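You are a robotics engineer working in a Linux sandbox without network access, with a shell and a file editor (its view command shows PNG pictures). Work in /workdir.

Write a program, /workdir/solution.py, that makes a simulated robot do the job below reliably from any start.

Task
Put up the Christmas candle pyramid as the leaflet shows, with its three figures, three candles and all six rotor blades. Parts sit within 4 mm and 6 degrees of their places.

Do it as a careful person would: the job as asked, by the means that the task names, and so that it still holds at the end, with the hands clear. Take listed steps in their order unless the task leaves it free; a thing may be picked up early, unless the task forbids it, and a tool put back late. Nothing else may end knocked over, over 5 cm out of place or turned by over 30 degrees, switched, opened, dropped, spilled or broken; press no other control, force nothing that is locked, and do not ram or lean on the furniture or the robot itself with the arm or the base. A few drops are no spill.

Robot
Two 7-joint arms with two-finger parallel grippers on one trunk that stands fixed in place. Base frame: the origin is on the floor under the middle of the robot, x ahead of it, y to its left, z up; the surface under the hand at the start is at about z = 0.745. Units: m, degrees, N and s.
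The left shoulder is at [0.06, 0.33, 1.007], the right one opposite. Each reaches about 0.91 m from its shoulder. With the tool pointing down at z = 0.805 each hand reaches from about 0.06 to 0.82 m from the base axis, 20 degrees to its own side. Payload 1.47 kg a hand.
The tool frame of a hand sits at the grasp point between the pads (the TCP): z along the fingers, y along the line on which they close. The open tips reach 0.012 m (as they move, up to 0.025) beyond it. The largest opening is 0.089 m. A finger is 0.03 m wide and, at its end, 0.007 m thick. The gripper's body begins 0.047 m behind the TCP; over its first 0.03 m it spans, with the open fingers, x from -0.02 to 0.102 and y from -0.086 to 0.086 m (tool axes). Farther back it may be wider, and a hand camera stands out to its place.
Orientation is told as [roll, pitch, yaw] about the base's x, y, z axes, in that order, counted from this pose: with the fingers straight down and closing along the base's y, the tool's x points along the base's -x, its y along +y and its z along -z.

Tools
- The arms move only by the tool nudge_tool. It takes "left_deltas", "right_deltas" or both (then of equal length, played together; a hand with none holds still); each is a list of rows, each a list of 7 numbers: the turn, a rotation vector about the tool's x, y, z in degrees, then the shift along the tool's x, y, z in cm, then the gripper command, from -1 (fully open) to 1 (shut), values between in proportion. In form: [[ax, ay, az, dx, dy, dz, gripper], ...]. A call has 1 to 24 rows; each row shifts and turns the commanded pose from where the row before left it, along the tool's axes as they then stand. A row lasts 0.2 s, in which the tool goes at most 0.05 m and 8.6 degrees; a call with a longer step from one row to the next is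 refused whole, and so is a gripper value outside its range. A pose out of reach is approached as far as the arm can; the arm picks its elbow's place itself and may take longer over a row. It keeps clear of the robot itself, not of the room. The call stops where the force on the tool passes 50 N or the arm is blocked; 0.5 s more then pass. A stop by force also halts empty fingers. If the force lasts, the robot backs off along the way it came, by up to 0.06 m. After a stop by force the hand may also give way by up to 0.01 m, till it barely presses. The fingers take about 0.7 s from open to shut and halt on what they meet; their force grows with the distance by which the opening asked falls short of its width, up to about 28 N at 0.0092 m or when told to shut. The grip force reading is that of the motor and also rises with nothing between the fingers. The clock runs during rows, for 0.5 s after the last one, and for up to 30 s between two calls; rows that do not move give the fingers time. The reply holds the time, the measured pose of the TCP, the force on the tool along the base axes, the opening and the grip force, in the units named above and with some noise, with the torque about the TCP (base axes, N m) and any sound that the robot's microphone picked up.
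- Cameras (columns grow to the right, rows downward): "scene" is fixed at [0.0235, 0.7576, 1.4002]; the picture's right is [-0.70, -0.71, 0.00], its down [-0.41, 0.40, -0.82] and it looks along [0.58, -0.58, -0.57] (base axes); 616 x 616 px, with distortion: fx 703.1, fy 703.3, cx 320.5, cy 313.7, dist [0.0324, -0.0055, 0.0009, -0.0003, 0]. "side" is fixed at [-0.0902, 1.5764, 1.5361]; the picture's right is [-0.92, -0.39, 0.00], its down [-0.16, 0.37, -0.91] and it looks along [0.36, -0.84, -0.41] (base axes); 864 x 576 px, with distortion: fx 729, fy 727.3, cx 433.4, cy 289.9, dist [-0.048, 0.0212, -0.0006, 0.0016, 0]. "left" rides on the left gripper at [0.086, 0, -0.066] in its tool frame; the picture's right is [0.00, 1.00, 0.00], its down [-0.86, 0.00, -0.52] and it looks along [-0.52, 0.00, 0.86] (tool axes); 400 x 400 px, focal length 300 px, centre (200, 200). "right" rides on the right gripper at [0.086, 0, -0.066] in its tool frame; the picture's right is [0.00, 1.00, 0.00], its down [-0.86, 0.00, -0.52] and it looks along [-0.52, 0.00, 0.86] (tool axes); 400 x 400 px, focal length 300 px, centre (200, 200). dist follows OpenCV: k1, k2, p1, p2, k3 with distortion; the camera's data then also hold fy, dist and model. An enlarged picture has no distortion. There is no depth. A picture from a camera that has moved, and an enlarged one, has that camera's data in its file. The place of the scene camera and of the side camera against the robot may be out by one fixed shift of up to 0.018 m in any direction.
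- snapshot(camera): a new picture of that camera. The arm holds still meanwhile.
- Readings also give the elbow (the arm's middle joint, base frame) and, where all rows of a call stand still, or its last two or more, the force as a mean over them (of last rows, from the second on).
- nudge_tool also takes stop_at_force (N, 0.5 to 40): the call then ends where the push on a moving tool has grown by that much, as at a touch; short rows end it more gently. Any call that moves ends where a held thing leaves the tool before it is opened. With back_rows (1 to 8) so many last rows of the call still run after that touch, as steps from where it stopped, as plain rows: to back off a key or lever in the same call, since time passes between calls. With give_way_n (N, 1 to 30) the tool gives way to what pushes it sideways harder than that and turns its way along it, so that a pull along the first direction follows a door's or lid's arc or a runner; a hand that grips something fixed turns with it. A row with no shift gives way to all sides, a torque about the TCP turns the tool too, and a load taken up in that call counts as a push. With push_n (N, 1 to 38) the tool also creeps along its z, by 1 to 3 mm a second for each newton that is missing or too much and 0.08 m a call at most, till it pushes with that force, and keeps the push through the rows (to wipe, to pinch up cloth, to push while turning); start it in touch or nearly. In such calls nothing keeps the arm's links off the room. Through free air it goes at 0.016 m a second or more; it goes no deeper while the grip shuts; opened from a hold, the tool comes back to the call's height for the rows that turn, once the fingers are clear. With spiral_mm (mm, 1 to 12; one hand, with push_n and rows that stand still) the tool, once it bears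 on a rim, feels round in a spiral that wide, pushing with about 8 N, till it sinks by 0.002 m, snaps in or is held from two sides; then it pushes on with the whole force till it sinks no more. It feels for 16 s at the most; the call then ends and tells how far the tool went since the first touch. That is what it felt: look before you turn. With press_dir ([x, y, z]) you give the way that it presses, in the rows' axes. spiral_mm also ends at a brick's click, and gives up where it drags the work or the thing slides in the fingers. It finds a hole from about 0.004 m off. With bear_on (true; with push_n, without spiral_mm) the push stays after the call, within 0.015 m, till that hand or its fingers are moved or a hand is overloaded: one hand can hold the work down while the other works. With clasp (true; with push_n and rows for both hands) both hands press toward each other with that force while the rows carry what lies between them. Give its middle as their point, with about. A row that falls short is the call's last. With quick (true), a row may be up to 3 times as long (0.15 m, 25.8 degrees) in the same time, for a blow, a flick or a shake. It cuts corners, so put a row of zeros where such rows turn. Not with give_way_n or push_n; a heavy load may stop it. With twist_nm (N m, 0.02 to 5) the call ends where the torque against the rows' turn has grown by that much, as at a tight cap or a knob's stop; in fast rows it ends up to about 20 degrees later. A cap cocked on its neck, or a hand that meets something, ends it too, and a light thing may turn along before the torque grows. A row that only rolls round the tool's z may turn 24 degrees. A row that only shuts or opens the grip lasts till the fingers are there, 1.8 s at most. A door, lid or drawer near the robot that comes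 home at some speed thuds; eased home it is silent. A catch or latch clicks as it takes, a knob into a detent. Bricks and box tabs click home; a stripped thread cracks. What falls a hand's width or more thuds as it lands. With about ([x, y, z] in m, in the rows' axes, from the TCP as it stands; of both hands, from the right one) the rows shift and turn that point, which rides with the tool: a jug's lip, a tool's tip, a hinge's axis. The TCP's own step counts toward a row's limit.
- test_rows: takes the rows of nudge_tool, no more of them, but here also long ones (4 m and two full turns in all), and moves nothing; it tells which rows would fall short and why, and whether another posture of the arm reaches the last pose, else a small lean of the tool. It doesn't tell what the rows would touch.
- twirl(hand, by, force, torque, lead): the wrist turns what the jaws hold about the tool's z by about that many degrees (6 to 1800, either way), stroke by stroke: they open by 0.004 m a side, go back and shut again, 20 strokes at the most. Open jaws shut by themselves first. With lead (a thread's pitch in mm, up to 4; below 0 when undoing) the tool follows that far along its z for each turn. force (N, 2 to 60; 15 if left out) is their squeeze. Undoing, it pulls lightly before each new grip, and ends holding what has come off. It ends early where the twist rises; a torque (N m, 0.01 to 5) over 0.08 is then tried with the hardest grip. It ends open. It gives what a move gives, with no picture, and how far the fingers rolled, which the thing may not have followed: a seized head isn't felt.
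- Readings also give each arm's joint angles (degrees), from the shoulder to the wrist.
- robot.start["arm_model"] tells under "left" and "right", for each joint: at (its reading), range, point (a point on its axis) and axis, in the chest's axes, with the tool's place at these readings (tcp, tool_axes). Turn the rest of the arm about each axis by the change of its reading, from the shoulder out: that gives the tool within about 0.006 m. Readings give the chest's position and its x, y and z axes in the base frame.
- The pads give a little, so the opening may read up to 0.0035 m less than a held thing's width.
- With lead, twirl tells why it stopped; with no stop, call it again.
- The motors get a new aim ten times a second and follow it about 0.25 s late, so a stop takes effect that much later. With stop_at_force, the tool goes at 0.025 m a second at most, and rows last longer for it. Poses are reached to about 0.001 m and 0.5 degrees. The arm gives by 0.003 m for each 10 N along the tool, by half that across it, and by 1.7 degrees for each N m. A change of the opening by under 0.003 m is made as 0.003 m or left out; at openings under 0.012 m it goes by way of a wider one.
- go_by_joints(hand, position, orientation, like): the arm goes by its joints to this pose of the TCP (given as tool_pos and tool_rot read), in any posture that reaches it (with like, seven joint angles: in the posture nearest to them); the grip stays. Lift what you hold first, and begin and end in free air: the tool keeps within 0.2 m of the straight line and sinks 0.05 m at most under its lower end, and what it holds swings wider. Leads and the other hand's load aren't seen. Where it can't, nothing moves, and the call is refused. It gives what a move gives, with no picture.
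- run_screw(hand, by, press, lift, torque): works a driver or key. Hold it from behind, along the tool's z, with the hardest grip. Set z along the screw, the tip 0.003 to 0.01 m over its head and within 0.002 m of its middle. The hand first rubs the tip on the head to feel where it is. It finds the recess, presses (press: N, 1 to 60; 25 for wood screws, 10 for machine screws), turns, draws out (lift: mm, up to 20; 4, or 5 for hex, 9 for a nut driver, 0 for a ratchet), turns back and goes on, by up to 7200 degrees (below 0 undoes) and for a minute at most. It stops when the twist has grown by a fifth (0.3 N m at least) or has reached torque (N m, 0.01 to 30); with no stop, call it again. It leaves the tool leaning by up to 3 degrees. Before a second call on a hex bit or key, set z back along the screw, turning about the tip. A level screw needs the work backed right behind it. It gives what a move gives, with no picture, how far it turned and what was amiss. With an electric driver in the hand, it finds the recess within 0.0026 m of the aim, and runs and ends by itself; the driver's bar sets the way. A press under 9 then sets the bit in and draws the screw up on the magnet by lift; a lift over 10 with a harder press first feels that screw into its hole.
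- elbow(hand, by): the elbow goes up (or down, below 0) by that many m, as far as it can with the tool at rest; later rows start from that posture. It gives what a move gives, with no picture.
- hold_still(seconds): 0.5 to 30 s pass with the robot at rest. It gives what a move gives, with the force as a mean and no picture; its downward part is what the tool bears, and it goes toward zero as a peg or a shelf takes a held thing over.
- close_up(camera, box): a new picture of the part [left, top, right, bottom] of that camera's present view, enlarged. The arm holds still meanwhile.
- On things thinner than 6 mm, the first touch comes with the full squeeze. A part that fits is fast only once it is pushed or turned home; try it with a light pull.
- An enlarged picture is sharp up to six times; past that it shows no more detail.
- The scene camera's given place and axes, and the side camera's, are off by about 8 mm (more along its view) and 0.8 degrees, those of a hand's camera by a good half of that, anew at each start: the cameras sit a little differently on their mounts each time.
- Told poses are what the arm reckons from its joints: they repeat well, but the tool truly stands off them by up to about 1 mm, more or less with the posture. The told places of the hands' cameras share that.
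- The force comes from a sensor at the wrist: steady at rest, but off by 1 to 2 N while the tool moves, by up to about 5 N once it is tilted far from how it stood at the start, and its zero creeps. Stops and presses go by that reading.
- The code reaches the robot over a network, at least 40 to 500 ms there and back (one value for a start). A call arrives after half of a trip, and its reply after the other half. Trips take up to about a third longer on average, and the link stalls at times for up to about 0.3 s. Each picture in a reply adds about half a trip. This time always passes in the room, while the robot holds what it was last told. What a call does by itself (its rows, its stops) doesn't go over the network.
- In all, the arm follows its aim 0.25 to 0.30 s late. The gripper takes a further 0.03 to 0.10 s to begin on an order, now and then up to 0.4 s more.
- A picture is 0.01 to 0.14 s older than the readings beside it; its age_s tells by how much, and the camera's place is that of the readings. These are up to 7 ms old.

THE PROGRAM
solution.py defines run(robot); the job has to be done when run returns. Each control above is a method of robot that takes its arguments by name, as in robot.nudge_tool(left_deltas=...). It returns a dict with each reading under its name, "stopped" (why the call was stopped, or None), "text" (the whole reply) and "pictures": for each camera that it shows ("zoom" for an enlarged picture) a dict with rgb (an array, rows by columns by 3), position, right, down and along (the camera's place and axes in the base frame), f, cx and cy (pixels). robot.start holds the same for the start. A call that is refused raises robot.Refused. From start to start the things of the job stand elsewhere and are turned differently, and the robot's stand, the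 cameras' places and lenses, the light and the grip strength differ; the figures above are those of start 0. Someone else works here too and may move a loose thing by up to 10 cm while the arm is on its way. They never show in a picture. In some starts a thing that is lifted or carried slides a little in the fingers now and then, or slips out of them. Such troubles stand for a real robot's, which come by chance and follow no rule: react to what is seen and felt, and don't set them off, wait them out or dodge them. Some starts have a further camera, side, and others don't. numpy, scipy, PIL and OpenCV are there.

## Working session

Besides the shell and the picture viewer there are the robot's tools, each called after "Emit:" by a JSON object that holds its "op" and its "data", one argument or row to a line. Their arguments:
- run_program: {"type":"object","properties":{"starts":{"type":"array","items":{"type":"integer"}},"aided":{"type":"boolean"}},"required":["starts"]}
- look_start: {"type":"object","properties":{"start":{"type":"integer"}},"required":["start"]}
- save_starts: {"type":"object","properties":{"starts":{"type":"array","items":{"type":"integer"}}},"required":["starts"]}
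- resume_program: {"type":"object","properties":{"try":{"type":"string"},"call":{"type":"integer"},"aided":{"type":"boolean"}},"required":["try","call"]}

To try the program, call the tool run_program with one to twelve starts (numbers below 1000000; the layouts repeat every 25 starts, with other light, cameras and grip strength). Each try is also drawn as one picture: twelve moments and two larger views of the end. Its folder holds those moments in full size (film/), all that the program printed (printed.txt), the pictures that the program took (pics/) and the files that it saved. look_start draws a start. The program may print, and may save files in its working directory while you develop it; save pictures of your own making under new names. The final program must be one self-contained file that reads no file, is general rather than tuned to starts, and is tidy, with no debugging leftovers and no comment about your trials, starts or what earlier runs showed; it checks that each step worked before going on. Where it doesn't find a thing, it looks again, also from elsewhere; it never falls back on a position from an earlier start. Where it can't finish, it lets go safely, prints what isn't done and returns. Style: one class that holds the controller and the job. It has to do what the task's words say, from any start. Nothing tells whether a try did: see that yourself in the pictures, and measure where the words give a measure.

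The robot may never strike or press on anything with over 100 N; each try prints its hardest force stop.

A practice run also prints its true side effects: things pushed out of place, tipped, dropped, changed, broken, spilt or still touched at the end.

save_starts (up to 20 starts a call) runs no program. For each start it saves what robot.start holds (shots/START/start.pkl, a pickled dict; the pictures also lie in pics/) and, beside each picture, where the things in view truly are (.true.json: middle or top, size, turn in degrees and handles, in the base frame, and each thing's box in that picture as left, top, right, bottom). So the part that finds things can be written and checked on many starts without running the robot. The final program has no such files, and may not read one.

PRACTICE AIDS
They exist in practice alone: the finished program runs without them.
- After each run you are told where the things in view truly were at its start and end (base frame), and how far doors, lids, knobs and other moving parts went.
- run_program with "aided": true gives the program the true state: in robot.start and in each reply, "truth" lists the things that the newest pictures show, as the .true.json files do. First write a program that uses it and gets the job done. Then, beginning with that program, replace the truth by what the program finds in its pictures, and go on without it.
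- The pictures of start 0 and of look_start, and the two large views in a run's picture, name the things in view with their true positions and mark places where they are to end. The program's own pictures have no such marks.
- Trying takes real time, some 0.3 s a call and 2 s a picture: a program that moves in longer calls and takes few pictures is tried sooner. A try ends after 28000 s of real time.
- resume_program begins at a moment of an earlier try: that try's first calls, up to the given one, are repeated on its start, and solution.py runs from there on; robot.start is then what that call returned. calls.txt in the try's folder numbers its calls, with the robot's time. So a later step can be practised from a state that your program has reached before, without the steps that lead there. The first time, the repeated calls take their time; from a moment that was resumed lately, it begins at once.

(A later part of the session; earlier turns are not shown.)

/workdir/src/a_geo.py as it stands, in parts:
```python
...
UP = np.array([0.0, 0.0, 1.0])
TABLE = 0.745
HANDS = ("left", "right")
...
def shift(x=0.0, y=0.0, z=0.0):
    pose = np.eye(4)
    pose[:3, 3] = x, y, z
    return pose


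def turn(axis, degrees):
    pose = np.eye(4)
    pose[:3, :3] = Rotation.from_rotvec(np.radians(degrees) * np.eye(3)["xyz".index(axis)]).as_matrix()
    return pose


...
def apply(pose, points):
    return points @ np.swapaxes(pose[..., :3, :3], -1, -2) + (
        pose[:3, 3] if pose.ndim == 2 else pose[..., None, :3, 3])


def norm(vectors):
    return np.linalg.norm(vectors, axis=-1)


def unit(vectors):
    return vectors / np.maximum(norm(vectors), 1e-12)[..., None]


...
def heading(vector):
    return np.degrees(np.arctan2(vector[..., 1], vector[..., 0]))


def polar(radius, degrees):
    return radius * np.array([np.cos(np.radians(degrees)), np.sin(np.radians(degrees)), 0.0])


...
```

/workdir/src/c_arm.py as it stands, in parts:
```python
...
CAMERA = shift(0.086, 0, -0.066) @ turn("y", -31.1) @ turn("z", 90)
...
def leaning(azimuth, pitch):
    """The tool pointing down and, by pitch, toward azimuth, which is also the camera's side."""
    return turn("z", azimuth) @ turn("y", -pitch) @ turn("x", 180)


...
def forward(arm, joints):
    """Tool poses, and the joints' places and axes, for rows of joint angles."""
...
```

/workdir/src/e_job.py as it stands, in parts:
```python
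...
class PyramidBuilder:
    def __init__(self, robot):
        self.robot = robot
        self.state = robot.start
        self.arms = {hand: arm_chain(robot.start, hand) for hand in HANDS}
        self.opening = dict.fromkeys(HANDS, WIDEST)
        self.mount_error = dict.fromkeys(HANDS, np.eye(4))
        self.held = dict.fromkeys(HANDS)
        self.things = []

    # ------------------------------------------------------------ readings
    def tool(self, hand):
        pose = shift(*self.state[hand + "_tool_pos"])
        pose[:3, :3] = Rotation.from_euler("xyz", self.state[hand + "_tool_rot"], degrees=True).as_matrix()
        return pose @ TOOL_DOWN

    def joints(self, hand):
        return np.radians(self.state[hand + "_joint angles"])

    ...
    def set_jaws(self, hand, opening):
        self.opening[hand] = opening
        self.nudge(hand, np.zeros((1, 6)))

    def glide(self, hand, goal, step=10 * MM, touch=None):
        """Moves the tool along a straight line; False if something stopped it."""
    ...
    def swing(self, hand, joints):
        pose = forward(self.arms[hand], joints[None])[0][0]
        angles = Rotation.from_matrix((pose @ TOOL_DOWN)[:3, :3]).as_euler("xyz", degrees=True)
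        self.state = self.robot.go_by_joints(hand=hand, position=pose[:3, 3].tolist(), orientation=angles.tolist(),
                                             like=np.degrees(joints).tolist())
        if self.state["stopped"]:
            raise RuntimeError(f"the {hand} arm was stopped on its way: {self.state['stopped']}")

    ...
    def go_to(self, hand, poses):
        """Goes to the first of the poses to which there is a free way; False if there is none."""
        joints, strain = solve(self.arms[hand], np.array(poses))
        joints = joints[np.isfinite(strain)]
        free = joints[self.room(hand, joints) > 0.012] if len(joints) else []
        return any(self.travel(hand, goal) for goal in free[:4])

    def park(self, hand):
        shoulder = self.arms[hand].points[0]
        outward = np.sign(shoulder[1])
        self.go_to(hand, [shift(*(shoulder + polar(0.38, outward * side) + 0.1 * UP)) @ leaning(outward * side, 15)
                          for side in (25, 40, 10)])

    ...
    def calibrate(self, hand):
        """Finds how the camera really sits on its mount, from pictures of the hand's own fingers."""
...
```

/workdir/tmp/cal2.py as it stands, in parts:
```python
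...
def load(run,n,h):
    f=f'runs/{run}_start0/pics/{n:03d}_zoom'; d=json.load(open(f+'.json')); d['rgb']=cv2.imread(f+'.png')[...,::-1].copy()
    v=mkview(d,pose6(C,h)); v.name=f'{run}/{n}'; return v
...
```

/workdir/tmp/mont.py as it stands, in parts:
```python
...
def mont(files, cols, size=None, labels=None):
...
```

View /workdir/tmp/a.png

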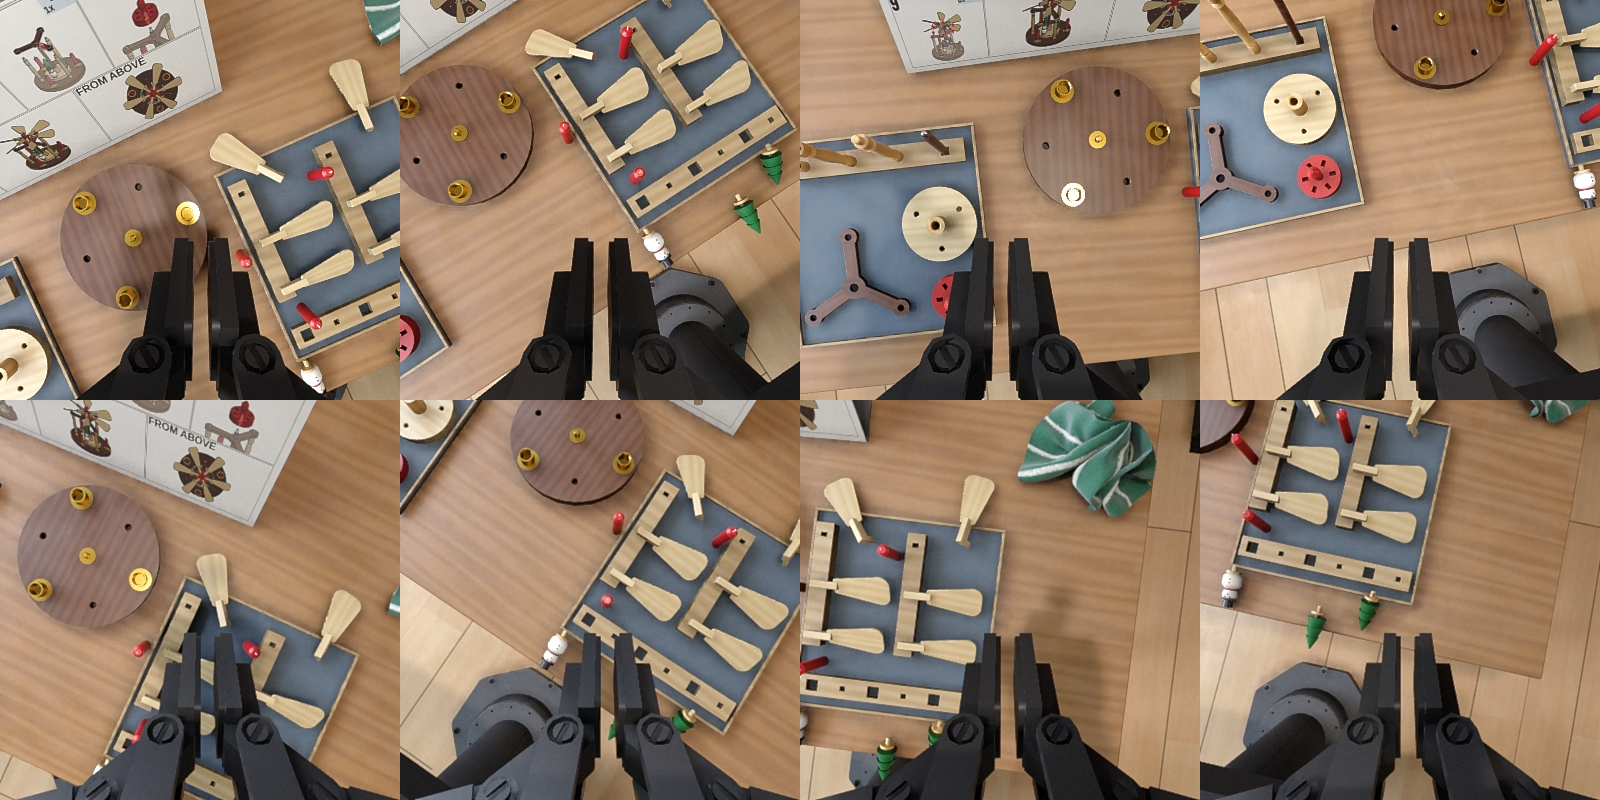

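```bash
cd /workdir; python3 - <<'EOF'
import pickle,json,glob,numpy as np
for s in range(25):
    st=pickle.load(open(f'shots/{s}/start.pkl','rb'))
    T={}
    for f in glob.glob(f'shots/{s}/pics/*.true.json'):
        for t in json.load(open(f))['things']: T[(t['name'],tuple(t['centre']))]=t
    T=list(T.values()); yaw=st['left_tool_rot'][2]; a=np.radians(yaw); R=np.array([[np.cos(a),np.sin(a)],[-np.sin(a),np.cos(a)]])
    P=np.array([t['centre'][:2] for t in T])@R.T
    pl=[t for t in T if 'plinth' in t['name']]
    print(s,len(T),round(yaw),round(st['right_tool_rot'][2]),np.round(st['left_tool_pos'],2),np.round(st['right_tool_pos'],2),P.min(0).round(2),P.max(0).round(2),(R@pl[0]['centre'][:2]).round(2) if pl else None)
EOF
```

```text
0 16 0 0 [0.44 0.28 1.01] [ 0.46 -0.05  0.99] [ 0.41 -0.21] [0.76 0.51] [0.7  0.13]
1 16 0 0 [0.44 0.14 1.  ] [ 0.41 -0.21  1.09] [ 0.46 -0.53] [0.79 0.32] [ 0.69 -0.04]
2 16 0 0 [0.49 0.21 0.98] [ 0.43 -0.17  1.08] [ 0.41 -0.41] [0.78 0.4 ] [0.69 0.06]
3 16 0 0 [0.4  0.22 1.05] [ 0.43 -0.17  1.  ] [ 0.47 -0.34] [0.81 0.42] [0.62 0.05]
4 16 0 0 [0.42 0.2  1.07] [ 0.44 -0.14  1.01] [ 0.44 -0.33] [0.8  0.42] [0.68 0.05]
5 16 0 0 [0.47 0.31 1.01] [ 0.43 -0.18  1.08] [ 0.44 -0.41] [0.8  0.41] [0.57 0.04]
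6 16 0 0 [0.42 0.19 1.04] [ 0.44 -0.14  1.02] [ 0.46 -0.33] [0.86 0.41] [0.68 0.05]
7 16 0 0 [0.44 0.15 1.06] [ 0.36 -0.6   1.05] [ 0.5  -0.44] [0.75 0.36] [0.7  0.01]
8 16 0 0 [0.44 0.15 1.04] [ 0.58 -0.28  0.99] [ 0.47 -0.54] [0.78 0.31] [ 0.69 -0.05]
9 16 0 0 [0.41 0.21 1.09] [ 0.44 -0.14  1.02] [ 0.51 -0.31] [0.78 0.45] [0.69 0.1 ]
10 16 0 0 [0.46 0.2  1.03] [ 0.4  -0.22  1.07] [ 0.46 -0.39] [0.79 0.34] [ 0.68 -0.02]
11 16 0 0 [0.37 0.27 1.07] [ 0.51 -0.06  1.03] [ 0.41 -0.27] [0.72 0.51] [0.62 0.16]
12 16 0 0 [0.45 0.29 1.01] [ 0.45 -0.1   1.04] [ 0.44 -0.36] [0.74 0.46] [0.69 0.09]
13 16 0 0 [0.47 0.37 1.  ] [ 0.41 -0.53  1.07] [ 0.51 -0.27] [0.85 0.51] [0.59 0.15]
14 16 0 0 [0.54 0.36 1.02] [ 0.45 -0.11  1.04] [ 0.43 -0.36] [0.74 0.42] [0.56 0.06]
15 16 0 0 [0.43 0.17 1.01] [ 0.47 -0.32  1.01] [ 0.49 -0.46] [0.75 0.31] [ 0.6  -0.08]
16 16 0 0 [0.49 0.22 1.  ] [ 0.45 -0.13  1.01] [ 0.53 -0.38] [0.84 0.37] [0.58 0.02]
17 16 0 0 [0.39 0.24 1.08] [ 0.44 -0.15  1.06] [ 0.53 -0.36] [0.8  0.42] [0.6  0.07]
18 16 0 0 [0.46 0.31 1.04] [ 0.45 -0.1   1.03] [ 0.5  -0.31] [0.84 0.46] [0.67 0.11]
19 16 0 0 [0.4  0.23 1.05] [ 0.43 -0.18  1.03] [ 0.51 -0.43] [0.79 0.42] [0.7  0.05]
20 16 0 0 [0.4  0.24 1.07] [ 0.52 -0.1   1.  ] [ 0.5  -0.28] [0.76 0.47] [0.61 0.1 ]
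21 16 0 0 [0.45 0.42 1.03] [ 0.56 -0.03  0.99] [ 0.45 -0.24] [0.76 0.52] [0.65 0.17]
22 16 0 0 [0.43 0.17 1.04] [ 0.37 -0.12  1.08] [ 0.46 -0.39] [0.75 0.36] [0.59 0.01]
23 16 0 0 [ 0.39 -0.05  1.07] [ 0.36 -0.49  1.09] [ 0.22 -0.71] [ 0.88 -0.15] [ 0.56 -0.43]
24 16 0 0 [0.38 0.27 1.09] [ 0.44 -0.15  1.05] [ 0.46 -0.29] [0.78 0.46] [0.64 0.1 ]
```

```bash
cd /workdir; python3 - <<'EOF'
import pickle,json,glob,numpy as np
for s in range(25):
    st=pickle.load(open(f'shots/{s}/start.pkl','rb')); p=st['pictures']['scene']
    a=np.array(p['position']); d=np.array(p['along']); h=a+d*(.76-a[2])/d[2]
    pl=[t for f in glob.glob(f'shots/{s}/pics/*.true.json') for t in json.load(open(f))['things'] if 'plinth' in t['name']]
    print(s,a.round(2),(h-pl[0]['centre']).round(2)[:2],end=' | ')
EOF
cat >> src/e_job.py <<'EOF'

    def viewpoints(self, hand, target, distance, pitches=(32, 42, 22, 52), sides=(0, 25, -25, 50, -50)):
        """Tool poses from which the camera shows the target clear of the fingers, the handiest first."""
        natural = heading(target - self.arms[hand].points[0])
        sight = apply(CAMERA, distance * unit(np.array([0, -0.2, 1])))
        return [shift(*target) @ leaning(natural + side, pitch) @ shift(*-sight) for side in sides for pitch in pitches]

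    def survey(self, spots, distance=0.42):
        """Wide views of these spots on the table, each taken by the nearer hand."""
        views = []
        for hand in HANDS:
            mine = [spot for spot in spots if (spot[1] > 0) == (hand == "left")]
            if mine and not self.held[hand]:
                self.clear_for(hand)
                self.set_jaws(hand, 0.006)
                while mine:
                    spot = mine.pop(np.argmin(norm(np.array(mine) - self.tool(hand)[:3, 3])))
                    if self.go_to(hand, self.viewpoints(hand, spot, distance)):
                        views.append(self.picture(hand))
        return views

    def clear_for(self, hand):
        other = HANDS[hand == "left"]
        if not self.parked[other]:
            self.park(other)
EOF
python3 - <<'EOF'
s=open('/workdir/src/e_job.py').read()
s=s.replace("        self.things = []\n","        self.parked = dict.fromkeys(HANDS, False)\n        self.things = []\n",1)
s=s.replace('''        self.go_to(hand, [shift(*(shoulder + polar(0.38, outward * side) + 0.1 * UP)) @ leaning(outward * side, 15)
                          for side in (25, 40, 10)])''','''        self.parked[hand] = self.go_to(hand, [
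            shift(*(shoulder + polar(0.38, outward * side) + 0.1 * UP)) @ leaning(outward * side, 15)
            for side in (25, 40, 10)])''')
s=s.replace('''        pose = forward(self.arms[hand], joints[None])[0][0]
        angles =''','''        pose, self.parked[hand] = forward(self.arms[hand], joints[None])[0][0], False
        angles =''')
open('/workdir/src/e_job.py','w').write(s)
EOF
cat > tmp/sw.py <<'EOF'


def run(robot):
    import pickle, time
    b = PyramidBuilder(robot); log = []; t0 = time.time()
    pic = b.picture
    def picture(hand, points=None):
        v = pic(hand, points); log.append(dict(rgb=v.rgb, pose=v.pose, f=v.f, centre=v.centre, tool=v.tool, gap=v.gap, hand=hand)); return v
    b.picture = picture
    try:
        for hand in HANDS:
            b.glide(hand, shift(0, 0, max(0, 1.08 - b.tool(hand)[2, 3])) @ b.tool(hand), 0.04)
        for hand in HANDS: b.park(hand)
        p = robot.start['pictures']['scene']; a = np.array(p['position']); d = np.array(p['along']); focus = a + d * (TABLE - a[2]) / d[2]
        sup = []
        for hand, sign in (('right', -1), ('left', 1)):
            b.clear_for(hand)
            b.go_to(hand, [shift(0.58, sign * 0.2, 1.05) @ leaning(-sign * 10, 48)])
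            sup.append(round(float(b.calibrate(hand)), 2))
        frame = turn('z', heading(focus))
        spots = [apply(frame, np.array([r, s, TABLE])) for r in (.54, .78) for s in (-.42, -.24, -.06, .12, .32)]
        print(sup, len(b.survey(spots)))
    finally:
        pickle.dump(dict(log=log, truth=robot.start.get('truth'), mount=b.mount_error, start={k: v for k, v in robot.start.items() if k != 'pictures'}), open('log.pkl', 'wb'))
EOF
cat src/a_geo.py src/c_arm.py src/e_job.py tmp/sw.py > solution.py
```

```text
0 [0.02 0.76 1.4 ] [-0.03 -0.02] | 1 [ 0.24 -1.12  1.61] [-0.01 -0.01] | 2 [ 0.93 -0.42  1.63] [-0.19 -0.1 ] | 3 [ 0.42 -0.54  1.63] [-0.    0.03] | 4 [0.16 1.1  1.54] [-0.13 -0.06] | 5 [ 0.38 -0.79  1.37] [0.01 0.01] | 6 [ 0.29 -0.4   1.69] [-0.1  -0.01] | 7 [0.46 0.58 1.61] [-0.1  -0.05] | 8 [ 1.25 -0.95  1.56] [-0.24 -0.05] | 9 [ 0.46 -0.68  1.54] [-0.09  0.04] | 10 [ 0.36 -0.7   1.5 ] [-0.06  0.06] | 11 [1.2  0.22 1.57] [-0.18 -0.05] | 12 [1.15 0.24 1.6 ] [-0.21 -0.07] | 13 [ 0.27 -0.59  1.67] [0.1  0.09] | 14 [0.93 0.57 1.52] [-0.1  -0.01] | 15 [ 0.32 -1.18  1.56] [-0.02  0.15] | 16 [ 0.3  -0.58  1.59] [ 0.07 -0.  ] | 17 [0.4  0.65 1.52] [ 0.09 -0.02] | 18 [ 0.8  -0.42  1.64] [-0.13 -0.06] | 19 [0.49 0.59 1.61] [-0.09 -0.04] | 20 [0.11 1.45 1.73] [ 0.03 -0.03] | 21 [1.1  0.18 1.65] [-0.13 -0.04] | 22 [ 0.26 -0.65  1.46] [0.09 0.02] | 23 [0.6  0.27 1.58] [0.02 0.03] | 24 [1.29 0.11 1.49] [-0.18 -0.05] | 
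```

Emit:
{"op": "run_program", "data": {
  "starts": [25,26,27,30,31,33,36,38,40,43,46,48],
  "aided": true
}}

```text
start 25: the program ran to its end; ended at 71 s after 58 calls; force stops 0; side effects: none; picture: runs/014_start25/film.png
truly, at the start (base frame, m): pyramid plinth middle [0.703, 0.133, 0.76], turned 0.0 degrees; turntable middle [0.616, 0.346, 0.768], turned -89.0 degrees; wooden snowman middle [0.438, -0.006, 0.756], turned 93.0 degrees; wooden fir middle [0.408, -0.131, 0.756], turned 89.0 degrees; wooden fir middle [0.444, -0.197, 0.757], turned 88.0 degrees; slim red candle middle [0.624, 0.014, 0.772], turned -27.0 degrees; turned pillar middle [0.707, 0.509, 0.815], turned -89.0 degrees; slim red candle middle [0.528, -0.03, 0.778], turned 7.0 degrees; turned pillar middle [0.708, 0.449, 0.815], turned -89.0 degrees; slim red candle middle [0.682, -0.113, 0.778], turned -160.0 degrees; turned pillar middle [0.708, 0.389, 0.815], turned -89.0 degrees; pyramid shaft middle [0.709, 0.329, 0.812], turned -89.0 degrees; three-armed yoke middle [0.562, 0.465, 0.755], turned -89.0 degrees; rotor hub middle [0.521, 0.337, 0.774], turned -89.0 degrees; rotor blade middle [0.734, -0.044, 0.755], turned 36.0 degrees; rotor blade middle [0.755, -0.207, 0.755], turned -9.0 degrees
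truly, at the end (base frame, m): pyramid plinth middle [0.703, 0.133, 0.76], turned 0.0 degrees; turntable middle [0.616, 0.346, 0.768], turned -89.0 degrees; wooden snowman middle [0.438, -0.006, 0.756], turned 93.0 degrees; wooden fir middle [0.408, -0.131, 0.756], turned 89.0 degrees; wooden fir middle [0.444, -0.197, 0.757], turned 88.0 degrees; slim red candle middle [0.624, 0.014, 0.772], turned -27.0 degrees; turned pillar middle [0.707, 0.509, 0.815], turned -89.0 degrees; slim red candle middle [0.528, -0.03, 0.778], turned 7.0 degrees; turned pillar middle [0.708, 0.449, 0.815], turned -89.0 degrees; slim red candle middle [0.682, -0.113, 0.778], turned -160.0 degrees; turned pillar middle [0.708, 0.389, 0.815], turned -89.0 degrees; pyramid shaft middle [0.709, 0.329, 0.812], turned -89.0 degrees; three-armed yoke middle [0.562, 0.465, 0.755], turned -89.0 degrees; rotor hub middle [0.521, 0.337, 0.774], turned -89.0 degrees; rotor blade middle [0.734, -0.044, 0.755], turned 36.0 degrees; rotor blade middle [0.755, -0.207, 0.755], turned -9.0 degrees
[0.8, 0.82] 10

start 26: the program ran to its end; ended at 59 s after 57 calls; force stops 0; side effects: none; picture: runs/014_start26/film.png
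truly, at the start (base frame, m): pyramid plinth middle [0.686, -0.045, 0.76], turned -102.0 degrees; turntable middle [0.63, 0.154, 0.768], turned -91.0 degrees; wooden snowman middle [0.455, -0.416, 0.774], turned -153.0 degrees; wooden fir middle [0.496, -0.346, 0.782], turned -90.0 degrees; wooden fir middle [0.505, -0.532, 0.756], turned -7.0 degrees; slim red candle middle [0.676, -0.381, 0.778], turned -118.0 degrees; turned pillar middle [0.724, 0.315, 0.815], turned -91.0 degrees; slim red candle middle [0.496, -0.305, 0.778], turned -90.0 degrees; turned pillar middle [0.723, 0.255, 0.815], turned -91.0 degrees; slim red candle middle [0.674, -0.464, 0.772], turned -30.0 degrees; turned pillar middle [0.722, 0.195, 0.815], turned -91.0 degrees; pyramid shaft middle [0.721, 0.135, 0.812], turned -91.0 degrees; three-armed yoke middle [0.604, 0.314, 0.755], turned 55.0 degrees; rotor hub middle [0.534, 0.176, 0.774], turned -3.0 degrees; rotor blade middle [0.715, -0.232, 0.765], turned 93.0 degrees; rotor blade middle [0.788, -0.401, 0.752], turned 126.0 degrees
truly, at the end (base frame, m): pyramid plinth middle [0.686, -0.045, 0.76], turned -102.0 degrees; turntable middle [0.63, 0.154, 0.768], turned -91.0 degrees; wooden snowman middle [0.455, -0.416, 0.774], turned -153.0 degrees; wooden fir middle [0.496, -0.346, 0.782], turned -90.0 degrees; wooden fir middle [0.505, -0.532, 0.756], turned -7.0 degrees; slim red candle middle [0.676, -0.381, 0.778], turned -118.0 degrees; turned pillar middle [0.724, 0.315, 0.815], turned -91.0 degrees; slim red candle middle [0.496, -0.305, 0.778], turned -90.0 degrees; turned pillar middle [0.723, 0.255, 0.815], turned -91.0 degrees; slim red candle middle [0.674, -0.464, 0.772], turned -30.0 degrees; turned pillar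 middle [0.722, 0.195, 0.815], turned -91.0 degrees; pyramid shaft middle [0.721, 0.135, 0.812], turned -91.0 degrees; three-armed yoke middle [0.604, 0.314, 0.755], turned 55.0 degrees; rotor hub middle [0.534, 0.176, 0.774], turned -3.0 degrees; rotor blade middle [0.715, -0.232, 0.765], turned 93.0 degrees; rotor blade middle [0.788, -0.401, 0.752], turned 126.0 degrees
[0.42, 0.78] 10

start 27: the program ran to its end; ended at 58 s after 58 calls; force stops 0; side effects: none; picture: runs/014_start27/film.png
truly, at the start (base frame, m): pyramid plinth middle [0.688, 0.055, 0.76], turned -90.0 degrees; turntable middle [0.603, 0.249, 0.768], turned -98.0 degrees; wooden snowman middle [0.465, -0.036, 0.756], turned 6.0 degrees; wooden fir middle [0.414, -0.261, 0.756], turned -100.0 degrees; wooden fir middle [0.525, -0.406, 0.756], turned 35.0 degrees; slim red candle middle [0.496, -0.122, 0.778], turned -90.0 degrees; turned pillar middle [0.716, 0.397, 0.815], turned -98.0 degrees; slim red candle middle [0.528, -0.185, 0.778], turned 170.0 degrees; turned pillar middle [0.708, 0.338, 0.815], turned -98.0 degrees; slim red candle middle [0.496, -0.287, 0.778], turned -90.0 degrees; turned pillar middle [0.7, 0.278, 0.815], turned -98.0 degrees; pyramid shaft middle [0.692, 0.219, 0.812], turned -98.0 degrees; three-armed yoke middle [0.566, 0.375, 0.755], turned -98.0 degrees; rotor hub middle [0.507, 0.254, 0.774], turned -98.0 degrees; rotor blade middle [0.728, -0.175, 0.754], turned -158.0 degrees; rotor blade middle [0.783, -0.293, 0.752], turned -140.0 degrees
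truly, at the end (base frame, m): pyramid plinth middle [0.688, 0.055, 0.76], turned -90.0 degrees; turntable middle [0.603, 0.249, 0.768], turned -98.0 degrees; wooden snowman middle [0.465, -0.036, 0.756], turned 6.0 degrees; wooden fir middle [0.414, -0.261, 0.756], turned -100.0 degrees; wooden fir middle [0.525, -0.406, 0.756], turned 35.0 degrees; slim red candle middle [0.496, -0.122, 0.778], turned -90.0 degrees; turned pillar middle [0.716, 0.397, 0.815], turned -98.0 degrees; slim red candle middle [0.528, -0.185, 0.778], turned 170.0 degrees; turned pillar middle [0.708, 0.338, 0.815], turned -98.0 degrees; slim red candle middle [0.496, -0.287, 0.778], turned -90.0 degrees; turned pillar middle [0.7, 0.278, 0.815], turned -98.0 degrees; pyramid shaft middle [0.692, 0.219, 0.812], turned -98.0 degrees; three-armed yoke middle [0.566, 0.375, 0.755], turned -98.0 degrees; rotor hub middle [0.507, 0.254, 0.774], turned -98.0 degrees; rotor blade middle [0.728, -0.175, 0.754], turned -158.0 degrees; rotor blade middle [0.783, -0.293, 0.752], turned -140.0 degrees
[0.78, 0.81] 10

start 30: the program ran to its end; ended at 57 s after 58 calls; force stops 0; side effects: none; picture: runs/014_start30/film.png
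truly, at the start (base frame, m): pyramid plinth middle [0.571, 0.04, 0.76], turned 77.0 degrees; turntable middle [0.627, 0.253, 0.768], turned -94.0 degrees; wooden snowman middle [0.541, -0.41, 0.756], turned -160.0 degrees; wooden fir middle [0.496, -0.246, 0.782], turned -90.0 degrees; wooden fir middle [0.444, -0.335, 0.757], turned -34.0 degrees; slim red candle middle [0.518, -0.161, 0.778], turned -116.0 degrees; turned pillar middle [0.731, 0.408, 0.815], turned -94.0 degrees; slim red candle middle [0.519, -0.126, 0.778], turned 55.0 degrees; turned pillar middle [0.726, 0.348, 0.815], turned -94.0 degrees; slim red candle middle [0.576, -0.363, 0.772], turned -73.0 degrees; turned pillar middle [0.722, 0.288, 0.815], turned -94.0 degrees; pyramid shaft middle [0.717, 0.228, 0.812], turned -94.0 degrees; three-armed yoke middle [0.582, 0.377, 0.755], turned -94.0 degrees; rotor hub middle [0.53, 0.252, 0.774], turned -94.0 degrees; rotor blade middle [0.698, -0.163, 0.767], turned -90.0 degrees; rotor blade middle [0.796, -0.305, 0.752], turned -52.0 degrees
truly, at the end (base frame, m): pyramid plinth middle [0.571, 0.04, 0.76], turned 77.0 degrees; turntable middle [0.627, 0.253, 0.768], turned -94.0 degrees; wooden snowman middle [0.541, -0.41, 0.756], turned -160.0 degrees; wooden fir middle [0.496, -0.246, 0.782], turned -90.0 degrees; wooden fir middle [0.444, -0.335, 0.757], turned -34.0 degrees; slim red candle middle [0.518, -0.161, 0.778], turned -116.0 degrees; turned pillar middle [0.731, 0.408, 0.815], turned -94.0 degrees; slim red candle middle [0.519, -0.126, 0.778], turned 55.0 degrees; turned pillar middle [0.726, 0.348, 0.815], turned -94.0 degrees; slim red candle middle [0.576, -0.363, 0.772], turned -73.0 degrees; turned pillar middle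 [0.722, 0.288, 0.815], turned -94.0 degrees; pyramid shaft middle [0.717, 0.228, 0.812], turned -94.0 degrees; three-armed yoke middle [0.582, 0.377, 0.755], turned -94.0 degrees; rotor hub middle [0.53, 0.252, 0.774], turned -94.0 degrees; rotor blade middle [0.698, -0.163, 0.767], turned -90.0 degrees; rotor blade middle [0.796, -0.305, 0.752], turned -52.0 degrees
[0.54, 0.76] 10

start 31: the program ran to its end; ended at 81 s after 60 calls; force stops 0; side effects: none; picture: runs/014_start31/film.png
truly, at the start (base frame, m): pyramid plinth middle [0.684, 0.056, 0.76], turned -173.0 degrees; turntable middle [0.608, 0.253, 0.768], turned -90.0 degrees; wooden snowman middle [0.496, -0.163, 0.781], turned -90.0 degrees; wooden fir middle [0.496, -0.246, 0.782], turned -90.0 degrees; wooden fir middle [0.496, -0.328, 0.782], turned -90.0 degrees; slim red candle middle [0.458, -0.28, 0.772], turned -41.0 degrees; turned pillar middle [0.7, 0.415, 0.815], turned -90.0 degrees; slim red candle middle [0.611, -0.087, 0.772], turned 5.0 degrees; turned pillar middle [0.7, 0.355, 0.815], turned -90.0 degrees; slim red candle middle [0.496, -0.287, 0.778], turned -90.0 degrees; turned pillar middle [0.7, 0.295, 0.815], turned -90.0 degrees; pyramid shaft middle [0.7, 0.235, 0.812], turned -90.0 degrees; three-armed yoke middle [0.555, 0.373, 0.755], turned -90.0 degrees; rotor hub middle [0.512, 0.245, 0.774], turned -90.0 degrees; rotor blade middle [0.759, -0.105, 0.757], turned 157.0 degrees; rotor blade middle [0.859, -0.255, 0.752], turned 64.0 degrees
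truly, at the end (base frame, m): pyramid plinth middle [0.684, 0.056, 0.76], turned -173.0 degrees; turntable middle [0.608, 0.253, 0.768], turned -90.0 degrees; wooden snowman middle [0.496, -0.163, 0.781], turned -90.0 degrees; wooden fir middle [0.496, -0.246, 0.782], turned -90.0 degrees; wooden fir middle [0.496, -0.328, 0.782], turned -90.0 degrees; slim red candle middle [0.458, -0.28, 0.772], turned -41.0 degrees; turned pillar middle [0.7, 0.415, 0.815], turned -90.0 degrees; slim red candle middle [0.611, -0.087, 0.772], turned 5.0 degrees; turned pillar middle [0.7, 0.355, 0.815], turned -90.0 degrees; slim red candle middle [0.496, -0.287, 0.778], turned -90.0 degrees; turned pillar middle [0.7, 0.295, 0.815], turned -90.0 degrees; pyramid shaft middle [0.7, 0.235, 0.812], turned -90.0 degrees; three-armed yoke middle [0.555, 0.373, 0.755], turned -90.0 degrees; rotor hub middle [0.512, 0.245, 0.774], turned -90.0 degrees; rotor blade middle [0.759, -0.105, 0.757], turned 157.0 degrees; rotor blade middle [0.859, -0.255, 0.752], turned 64.0 degrees
[0.79, 0.74] 10

start 33: the program ran to its end; ended at 68 s after 57 calls; force stops 0; side effects: none; picture: runs/014_start33/film.png
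truly, at the start (base frame, m): pyramid plinth middle [0.69, -0.048, 0.76], turned -158.0 degrees; turntable middle [0.603, 0.153, 0.768], turned -91.0 degrees; wooden snowman middle [0.474, -0.146, 0.756], turned 2.0 degrees; wooden fir middle [0.496, -0.346, 0.782], turned -90.0 degrees; wooden fir middle [0.498, -0.535, 0.756], turned 36.0 degrees; slim red candle middle [0.515, -0.187, 0.772], turned -59.0 degrees; turned pillar middle [0.696, 0.314, 0.815], turned -91.0 degrees; slim red candle middle [0.496, -0.305, 0.778], turned -90.0 degrees; turned pillar middle [0.695, 0.254, 0.815], turned -91.0 degrees; slim red candle middle [0.475, -0.431, 0.78], turned -13.0 degrees; turned pillar middle [0.695, 0.194, 0.815], turned -91.0 degrees; pyramid shaft middle [0.694, 0.134, 0.812], turned -91.0 degrees; three-armed yoke middle [0.55, 0.273, 0.755], turned -91.0 degrees; rotor hub middle [0.507, 0.146, 0.774], turned -91.0 degrees; rotor blade middle [0.776, -0.389, 0.752], turned -78.0 degrees; rotor blade middle [0.698, -0.385, 0.767], turned -90.0 degrees
truly, at the end (base frame, m): pyramid plinth middle [0.69, -0.048, 0.76], turned -158.0 degrees; turntable middle [0.603, 0.153, 0.768], turned -91.0 degrees; wooden snowman middle [0.474, -0.146, 0.756], turned 2.0 degrees; wooden fir middle [0.496, -0.346, 0.782], turned -90.0 degrees; wooden fir middle [0.498, -0.535, 0.756], turned 36.0 degrees; slim red candle middle [0.515, -0.187, 0.772], turned -59.0 degrees; turned pillar middle [0.696, 0.314, 0.815], turned -91.0 degrees; slim red candle middle [0.496, -0.305, 0.778], turned -90.0 degrees; turned pillar middle [0.695, 0.254, 0.815], turned -91.0 degrees; slim red candle middle [0.475, -0.431, 0.78], turned -13.0 degrees; turned pillar middle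 [0.695, 0.194, 0.815], turned -91.0 degrees; pyramid shaft middle [0.694, 0.134, 0.812], turned -91.0 degrees; three-armed yoke middle [0.55, 0.273, 0.755], turned -91.0 degrees; rotor hub middle [0.507, 0.146, 0.774], turned -91.0 degrees; rotor blade middle [0.776, -0.389, 0.752], turned -78.0 degrees; rotor blade middle [0.698, -0.385, 0.767], turned -90.0 degrees
[0.78, 0.79] 10

start 36: the program ran to its end; ended at 90 s after 60 calls; force stops 0; side effects: none; picture: runs/014_start36/film.png
truly, at the start (base frame, m): pyramid plinth middle [0.619, 0.162, 0.76], turned 169.0 degrees; turntable middle [0.608, 0.353, 0.768], turned -90.0 degrees; wooden snowman middle [0.496, -0.063, 0.781], turned -90.0 degrees; wooden fir middle [0.455, -0.114, 0.775], turned -158.0 degrees; wooden fir middle [0.412, -0.273, 0.756], turned 72.0 degrees; slim red candle middle [0.715, -0.264, 0.772], turned -121.0 degrees; turned pillar middle [0.7, 0.515, 0.815], turned -90.0 degrees; slim red candle middle [0.529, -0.143, 0.778], turned 136.0 degrees; turned pillar middle [0.7, 0.455, 0.815], turned -90.0 degrees; slim red candle middle [0.455, -0.051, 0.772], turned -152.0 degrees; turned pillar middle [0.7, 0.395, 0.815], turned -90.0 degrees; pyramid shaft middle [0.7, 0.335, 0.812], turned -90.0 degrees; three-armed yoke middle [0.555, 0.473, 0.755], turned -90.0 degrees; rotor hub middle [0.512, 0.345, 0.774], turned -90.0 degrees; rotor blade middle [0.724, -0.015, 0.763], turned 135.0 degrees; rotor blade middle [0.698, -0.185, 0.767], turned -90.0 degrees
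truly, at the end (base frame, m): pyramid plinth middle [0.619, 0.162, 0.76], turned 169.0 degrees; turntable middle [0.608, 0.353, 0.768], turned -90.0 degrees; wooden snowman middle [0.496, -0.063, 0.781], turned -90.0 degrees; wooden fir middle [0.455, -0.114, 0.775], turned -158.0 degrees; wooden fir middle [0.412, -0.273, 0.756], turned 72.0 degrees; slim red candle middle [0.715, -0.264, 0.772], turned -121.0 degrees; turned pillar middle [0.7, 0.515, 0.815], turned -90.0 degrees; slim red candle middle [0.529, -0.143, 0.778], turned 136.0 degrees; turned pillar middle [0.7, 0.455, 0.815], turned -90.0 degrees; slim red candle middle [0.455, -0.051, 0.772], turned -152.0 degrees; turned pillar middle [0.7, 0.395, 0.815], turned -90.0 degrees; pyramid shaft middle [0.7, 0.335, 0.812], turned -90.0 degrees; three-armed yoke middle [0.555, 0.473, 0.755], turned -90.0 degrees; rotor hub middle [0.512, 0.345, 0.774], turned -90.0 degrees; rotor blade middle [0.724, -0.015, 0.763], turned 135.0 degrees; rotor blade middle [0.698, -0.185, 0.767], turned -90.0 degrees
[0.86, 0.8] 10

start 38: the program ran to its end; ended at 79 s after 60 calls; force stops 0; side effects: none; picture: runs/014_start38/film.png
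truly, at the start (base frame, m): pyramid plinth middle [0.593, 0.15, 0.76], turned -77.0 degrees; turntable middle [0.674, 0.352, 0.768], turned -88.0 degrees; wooden snowman middle [0.546, -0.063, 0.781], turned -90.0 degrees; wooden fir middle [0.588, -0.025, 0.769], turned 146.0 degrees; wooden fir middle [0.729, -0.245, 0.781], turned -105.0 degrees; slim red candle middle [0.527, 0.013, 0.772], turned 92.0 degrees; turned pillar middle [0.761, 0.516, 0.815], turned -88.0 degrees; slim red candle middle [0.506, -0.037, 0.772], turned -116.0 degrees; turned pillar middle [0.762, 0.456, 0.815], turned -88.0 degrees; slim red candle middle [0.685, -0.267, 0.772], turned -27.0 degrees; turned pillar middle [0.764, 0.396, 0.815], turned -88.0 degrees; pyramid shaft middle [0.766, 0.336, 0.812], turned -88.0 degrees; three-armed yoke middle [0.616, 0.47, 0.755], turned -88.0 degrees; rotor hub middle [0.578, 0.341, 0.774], turned -88.0 degrees; rotor blade middle [0.748, -0.063, 0.767], turned -90.0 degrees; rotor blade middle [0.846, -0.125, 0.752], turned -35.0 degrees
truly, at the end (base frame, m): pyramid plinth middle [0.593, 0.15, 0.76], turned -77.0 degrees; turntable middle [0.674, 0.352, 0.768], turned -88.0 degrees; wooden snowman middle [0.546, -0.063, 0.781], turned -90.0 degrees; wooden fir middle [0.588, -0.025, 0.769], turned 146.0 degrees; wooden fir middle [0.729, -0.245, 0.781], turned -105.0 degrees; slim red candle middle [0.527, 0.013, 0.772], turned 92.0 degrees; turned pillar middle [0.761, 0.516, 0.815], turned -88.0 degrees; slim red candle middle [0.506, -0.037, 0.772], turned -116.0 degrees; turned pillar middle [0.762, 0.456, 0.815], turned -88.0 degrees; slim red candle middle [0.685, -0.267, 0.772], turned -27.0 degrees; turned pillar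 middle [0.764, 0.396, 0.815], turned -88.0 degrees; pyramid shaft middle [0.766, 0.336, 0.812], turned -88.0 degrees; three-armed yoke middle [0.616, 0.47, 0.755], turned -88.0 degrees; rotor hub middle [0.578, 0.341, 0.774], turned -88.0 degrees; rotor blade middle [0.748, -0.063, 0.767], turned -90.0 degrees; rotor blade middle [0.846, -0.125, 0.752], turned -35.0 degrees
[0.84, 0.8] 10

start 40: the program ran to its end; ended at 70 s after 57 calls; force stops 0; side effects: none; picture: runs/014_start40/film.png
truly, at the start (base frame, m): pyramid plinth middle [0.596, -0.083, 0.76], turned 0.0 degrees; turntable middle [0.629, 0.142, 0.768], turned -89.0 degrees; wooden snowman middle [0.496, -0.263, 0.781], turned -90.0 degrees; wooden fir middle [0.496, -0.346, 0.782], turned -90.0 degrees; wooden fir middle [0.489, -0.465, 0.775], turned -169.0 degrees; slim red candle middle [0.496, -0.222, 0.778], turned -90.0 degrees; turned pillar middle [0.718, 0.306, 0.815], turned -89.0 degrees; slim red candle middle [0.496, -0.305, 0.778], turned -90.0 degrees; turned pillar middle [0.719, 0.246, 0.815], turned -89.0 degrees; slim red candle middle [0.496, -0.387, 0.778], turned -90.0 degrees; turned pillar middle [0.72, 0.186, 0.815], turned -89.0 degrees; pyramid shaft middle [0.722, 0.126, 0.812], turned -89.0 degrees; three-armed yoke middle [0.573, 0.261, 0.755], turned -89.0 degrees; rotor hub middle [0.534, 0.132, 0.774], turned -89.0 degrees; rotor blade middle [0.747, -0.248, 0.755], turned -176.0 degrees; rotor blade middle [0.709, -0.434, 0.758], turned 108.0 degrees
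truly, at the end (base frame, m): pyramid plinth middle [0.596, -0.083, 0.76], turned 0.0 degrees; turntable middle [0.629, 0.142, 0.768], turned -89.0 degrees; wooden snowman middle [0.496, -0.263, 0.781], turned -90.0 degrees; wooden fir middle [0.496, -0.346, 0.782], turned -90.0 degrees; wooden fir middle [0.489, -0.465, 0.775], turned -169.0 degrees; slim red candle middle [0.496, -0.222, 0.778], turned -90.0 degrees; turned pillar middle [0.718, 0.306, 0.815], turned -89.0 degrees; slim red candle middle [0.496, -0.305, 0.778], turned -90.0 degrees; turned pillar middle [0.719, 0.246, 0.815], turned -89.0 degrees; slim red candle middle [0.496, -0.387, 0.778], turned -90.0 degrees; turned pillar middle [0.72, 0.186, 0.815], turned -89.0 degrees; pyramid shaft middle [0.722, 0.126, 0.812], turned -89.0 degrees; three-armed yoke middle [0.573, 0.261, 0.755], turned -89.0 degrees; rotor hub middle [0.534, 0.132, 0.774], turned -89.0 degrees; rotor blade middle [0.747, -0.248, 0.755], turned -176.0 degrees; rotor blade middle [0.709, -0.434, 0.758], turned 108.0 degrees
[0.78, 0.75] 10

start 43: the program ran to its end; ended at 59 s after 58 calls; force stops 0; side effects: none; picture: runs/014_start43/film.png
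truly, at the start (base frame, m): pyramid plinth middle [0.672, 0.113, 0.76], turned -178.0 degrees; turntable middle [0.667, 0.29, 0.768], turned -88.0 degrees; wooden snowman middle [0.505, -0.082, 0.774], turned 180.0 degrees; wooden fir middle [0.563, -0.231, 0.782], turned -91.0 degrees; wooden fir middle [0.563, -0.313, 0.782], turned -91.0 degrees; slim red candle middle [0.505, -0.119, 0.772], turned -71.0 degrees; turned pillar middle [0.752, 0.455, 0.815], turned -88.0 degrees; slim red candle middle [0.624, -0.038, 0.772], turned 61.0 degrees; turned pillar middle [0.755, 0.395, 0.815], turned -88.0 degrees; slim red candle middle [0.506, -0.278, 0.772], turned -135.0 degrees; turned pillar middle [0.757, 0.335, 0.815], turned -88.0 degrees; pyramid shaft middle [0.759, 0.275, 0.812], turned -88.0 degrees; three-armed yoke middle [0.609, 0.408, 0.755], turned -88.0 degrees; rotor hub middle [0.571, 0.278, 0.774], turned -88.0 degrees; rotor blade middle [0.839, -0.2, 0.752], turned 82.0 degrees; rotor blade middle [0.765, -0.272, 0.767], turned -91.0 degrees
truly, at the end (base frame, m): pyramid plinth middle [0.672, 0.113, 0.76], turned -178.0 degrees; turntable middle [0.667, 0.29, 0.768], turned -88.0 degrees; wooden snowman middle [0.505, -0.082, 0.774], turned 180.0 degrees; wooden fir middle [0.563, -0.231, 0.782], turned -91.0 degrees; wooden fir middle [0.563, -0.313, 0.782], turned -91.0 degrees; slim red candle middle [0.505, -0.119, 0.772], turned -71.0 degrees; turned pillar middle [0.752, 0.455, 0.815], turned -88.0 degrees; slim red candle middle [0.624, -0.038, 0.772], turned 61.0 degrees; turned pillar middle [0.755, 0.395, 0.815], turned -88.0 degrees; slim red candle middle [0.506, -0.278, 0.772], turned -135.0 degrees; turned pillar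 middle [0.757, 0.335, 0.815], turned -88.0 degrees; pyramid shaft middle [0.759, 0.275, 0.812], turned -88.0 degrees; three-armed yoke middle [0.609, 0.408, 0.755], turned -88.0 degrees; rotor hub middle [0.571, 0.278, 0.774], turned -88.0 degrees; rotor blade middle [0.839, -0.2, 0.752], turned 82.0 degrees; rotor blade middle [0.765, -0.272, 0.767], turned -91.0 degrees
[0.51, 0.77] 10

start 46: the program ran to its end; ended at 70 s after 59 calls; force stops 0; side effects: none; picture: runs/014_start46/film.png
truly, at the start (base frame, m): pyramid plinth middle [0.654, 0.168, 0.76], turned -85.0 degrees; turntable middle [0.608, 0.353, 0.768], turned -90.0 degrees; wooden snowman middle [0.496, -0.063, 0.781], turned -90.0 degrees; wooden fir middle [0.496, -0.146, 0.782], turned -90.0 degrees; wooden fir middle [0.496, -0.228, 0.782], turned -90.0 degrees; slim red candle middle [0.453, -0.081, 0.772], turned 161.0 degrees; turned pillar middle [0.7, 0.515, 0.815], turned -90.0 degrees; slim red candle middle [0.51, 0.013, 0.772], turned 16.0 degrees; turned pillar middle [0.7, 0.455, 0.815], turned -90.0 degrees; slim red candle middle [0.496, -0.187, 0.778], turned -90.0 degrees; turned pillar middle [0.7, 0.395, 0.815], turned -90.0 degrees; pyramid shaft middle [0.7, 0.335, 0.812], turned -90.0 degrees; three-armed yoke middle [0.555, 0.473, 0.755], turned -90.0 degrees; rotor hub middle [0.512, 0.345, 0.774], turned -90.0 degrees; rotor blade middle [0.759, -0.019, 0.756], turned -136.0 degrees; rotor blade middle [0.713, -0.237, 0.757], turned -109.0 degrees
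truly, at the end (base frame, m): pyramid plinth middle [0.654, 0.168, 0.76], turned -85.0 degrees; turntable middle [0.608, 0.353, 0.768], turned -90.0 degrees; wooden snowman middle [0.496, -0.063, 0.781], turned -90.0 degrees; wooden fir middle [0.496, -0.146, 0.782], turned -90.0 degrees; wooden fir middle [0.496, -0.228, 0.782], turned -90.0 degrees; slim red candle middle [0.453, -0.081, 0.772], turned 161.0 degrees; turned pillar middle [0.7, 0.515, 0.815], turned -90.0 degrees; slim red candle middle [0.51, 0.013, 0.772], turned 16.0 degrees; turned pillar middle [0.7, 0.455, 0.815], turned -90.0 degrees; slim red candle middle [0.496, -0.187, 0.778], turned -90.0 degrees; turned pillar middle [0.7, 0.395, 0.815], turned -90.0 degrees; pyramid shaft middle [0.7, 0.335, 0.812], turned -90.0 degrees; three-armed yoke middle [0.555, 0.473, 0.755], turned -90.0 degrees; rotor hub middle [0.512, 0.345, 0.774], turned -90.0 degrees; rotor blade middle [0.759, -0.019, 0.756], turned -136.0 degrees; rotor blade middle [0.713, -0.237, 0.757], turned -109.0 degrees
[0.85, 0.78] 10

start 48: the program ran to its end; ended at 89 s after 64 calls; force stops 0; side effects: none; picture: runs/014_start48/film.png
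truly, at the start (base frame, m): pyramid plinth middle [0.558, -0.434, 0.76], turned -134.0 degrees; turntable middle [0.701, -0.277, 0.768], turned -133.0 degrees; wooden snowman middle [0.306, -0.466, 0.781], turned -135.0 degrees; wooden fir middle [0.303, -0.536, 0.764], turned 23.0 degrees; wooden fir middle [0.243, -0.472, 0.775], turned 132.0 degrees; slim red candle middle [0.284, -0.433, 0.772], turned -1.0 degrees; turned pillar middle [0.879, -0.22, 0.815], turned -133.0 degrees; slim red candle middle [0.391, -0.442, 0.772], turned -84.0 degrees; turned pillar middle [0.838, -0.264, 0.815], turned -133.0 degrees; slim red candle middle [0.219, -0.553, 0.778], turned -135.0 degrees; turned pillar middle [0.798, -0.308, 0.815], turned -133.0 degrees; pyramid shaft middle [0.757, -0.352, 0.812], turned -133.0 degrees; three-armed yoke middle [0.743, -0.152, 0.755], turned -133.0 degrees; rotor hub middle [0.625, -0.217, 0.774], turned -133.0 degrees; rotor blade middle [0.481, -0.627, 0.755], turned -38.0 degrees; rotor blade middle [0.362, -0.709, 0.762], turned 18.0 degrees
truly, at the end (base frame, m): pyramid plinth middle [0.558, -0.434, 0.76], turned -134.0 degrees; turntable middle [0.701, -0.277, 0.768], turned -133.0 degrees; wooden snowman middle [0.306, -0.466, 0.781], turned -135.0 degrees; wooden fir middle [0.303, -0.536, 0.764], turned 23.0 degrees; wooden fir middle [0.243, -0.472, 0.775], turned 132.0 degrees; slim red candle middle [0.284, -0.433, 0.772], turned -1.0 degrees; turned pillar middle [0.879, -0.22, 0.815], turned -133.0 degrees; slim red candle middle [0.391, -0.442, 0.772], turned -84.0 degrees; turned pillar middle [0.838, -0.264, 0.815], turned -133.0 degrees; slim red candle middle [0.219, -0.553, 0.778], turned -135.0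 degrees; turned pillar middle [0.798, -0.308, 0.815], turned -133.0 degrees; pyramid shaft middle [0.757, -0.352, 0.812], turned -133.0 degrees; three-armed yoke middle [0.743, -0.152, 0.755], turned -133.0 degrees; rotor hub middle [0.625, -0.217, 0.774], turned -133.0 degrees; rotor blade middle [0.481, -0.627, 0.755], turned -38.0 degrees; rotor blade middle [0.362, -0.709, 0.762], turned 18.0 degrees
[0.86, 0.78] 10
```

```bash
cd /workdir; python3 - <<'EOF'
import pickle,cv2,sys,glob
sys.path.insert(0,'tmp'); from mont import mont
ims=[];lab=[]
for r in sorted(glob.glob('runs/014*')):
    L=[d for d in pickle.load(open(r+'/log.pkl','rb'))['log'] if d['f']<310]
    ims.append(L[-4]['rgb'][...,::-1]); lab.append(r[-2:])
cv2.imwrite('tmp/a.png',mont(ims,4,None,lab))
EOF
```

```text
(no output)
```

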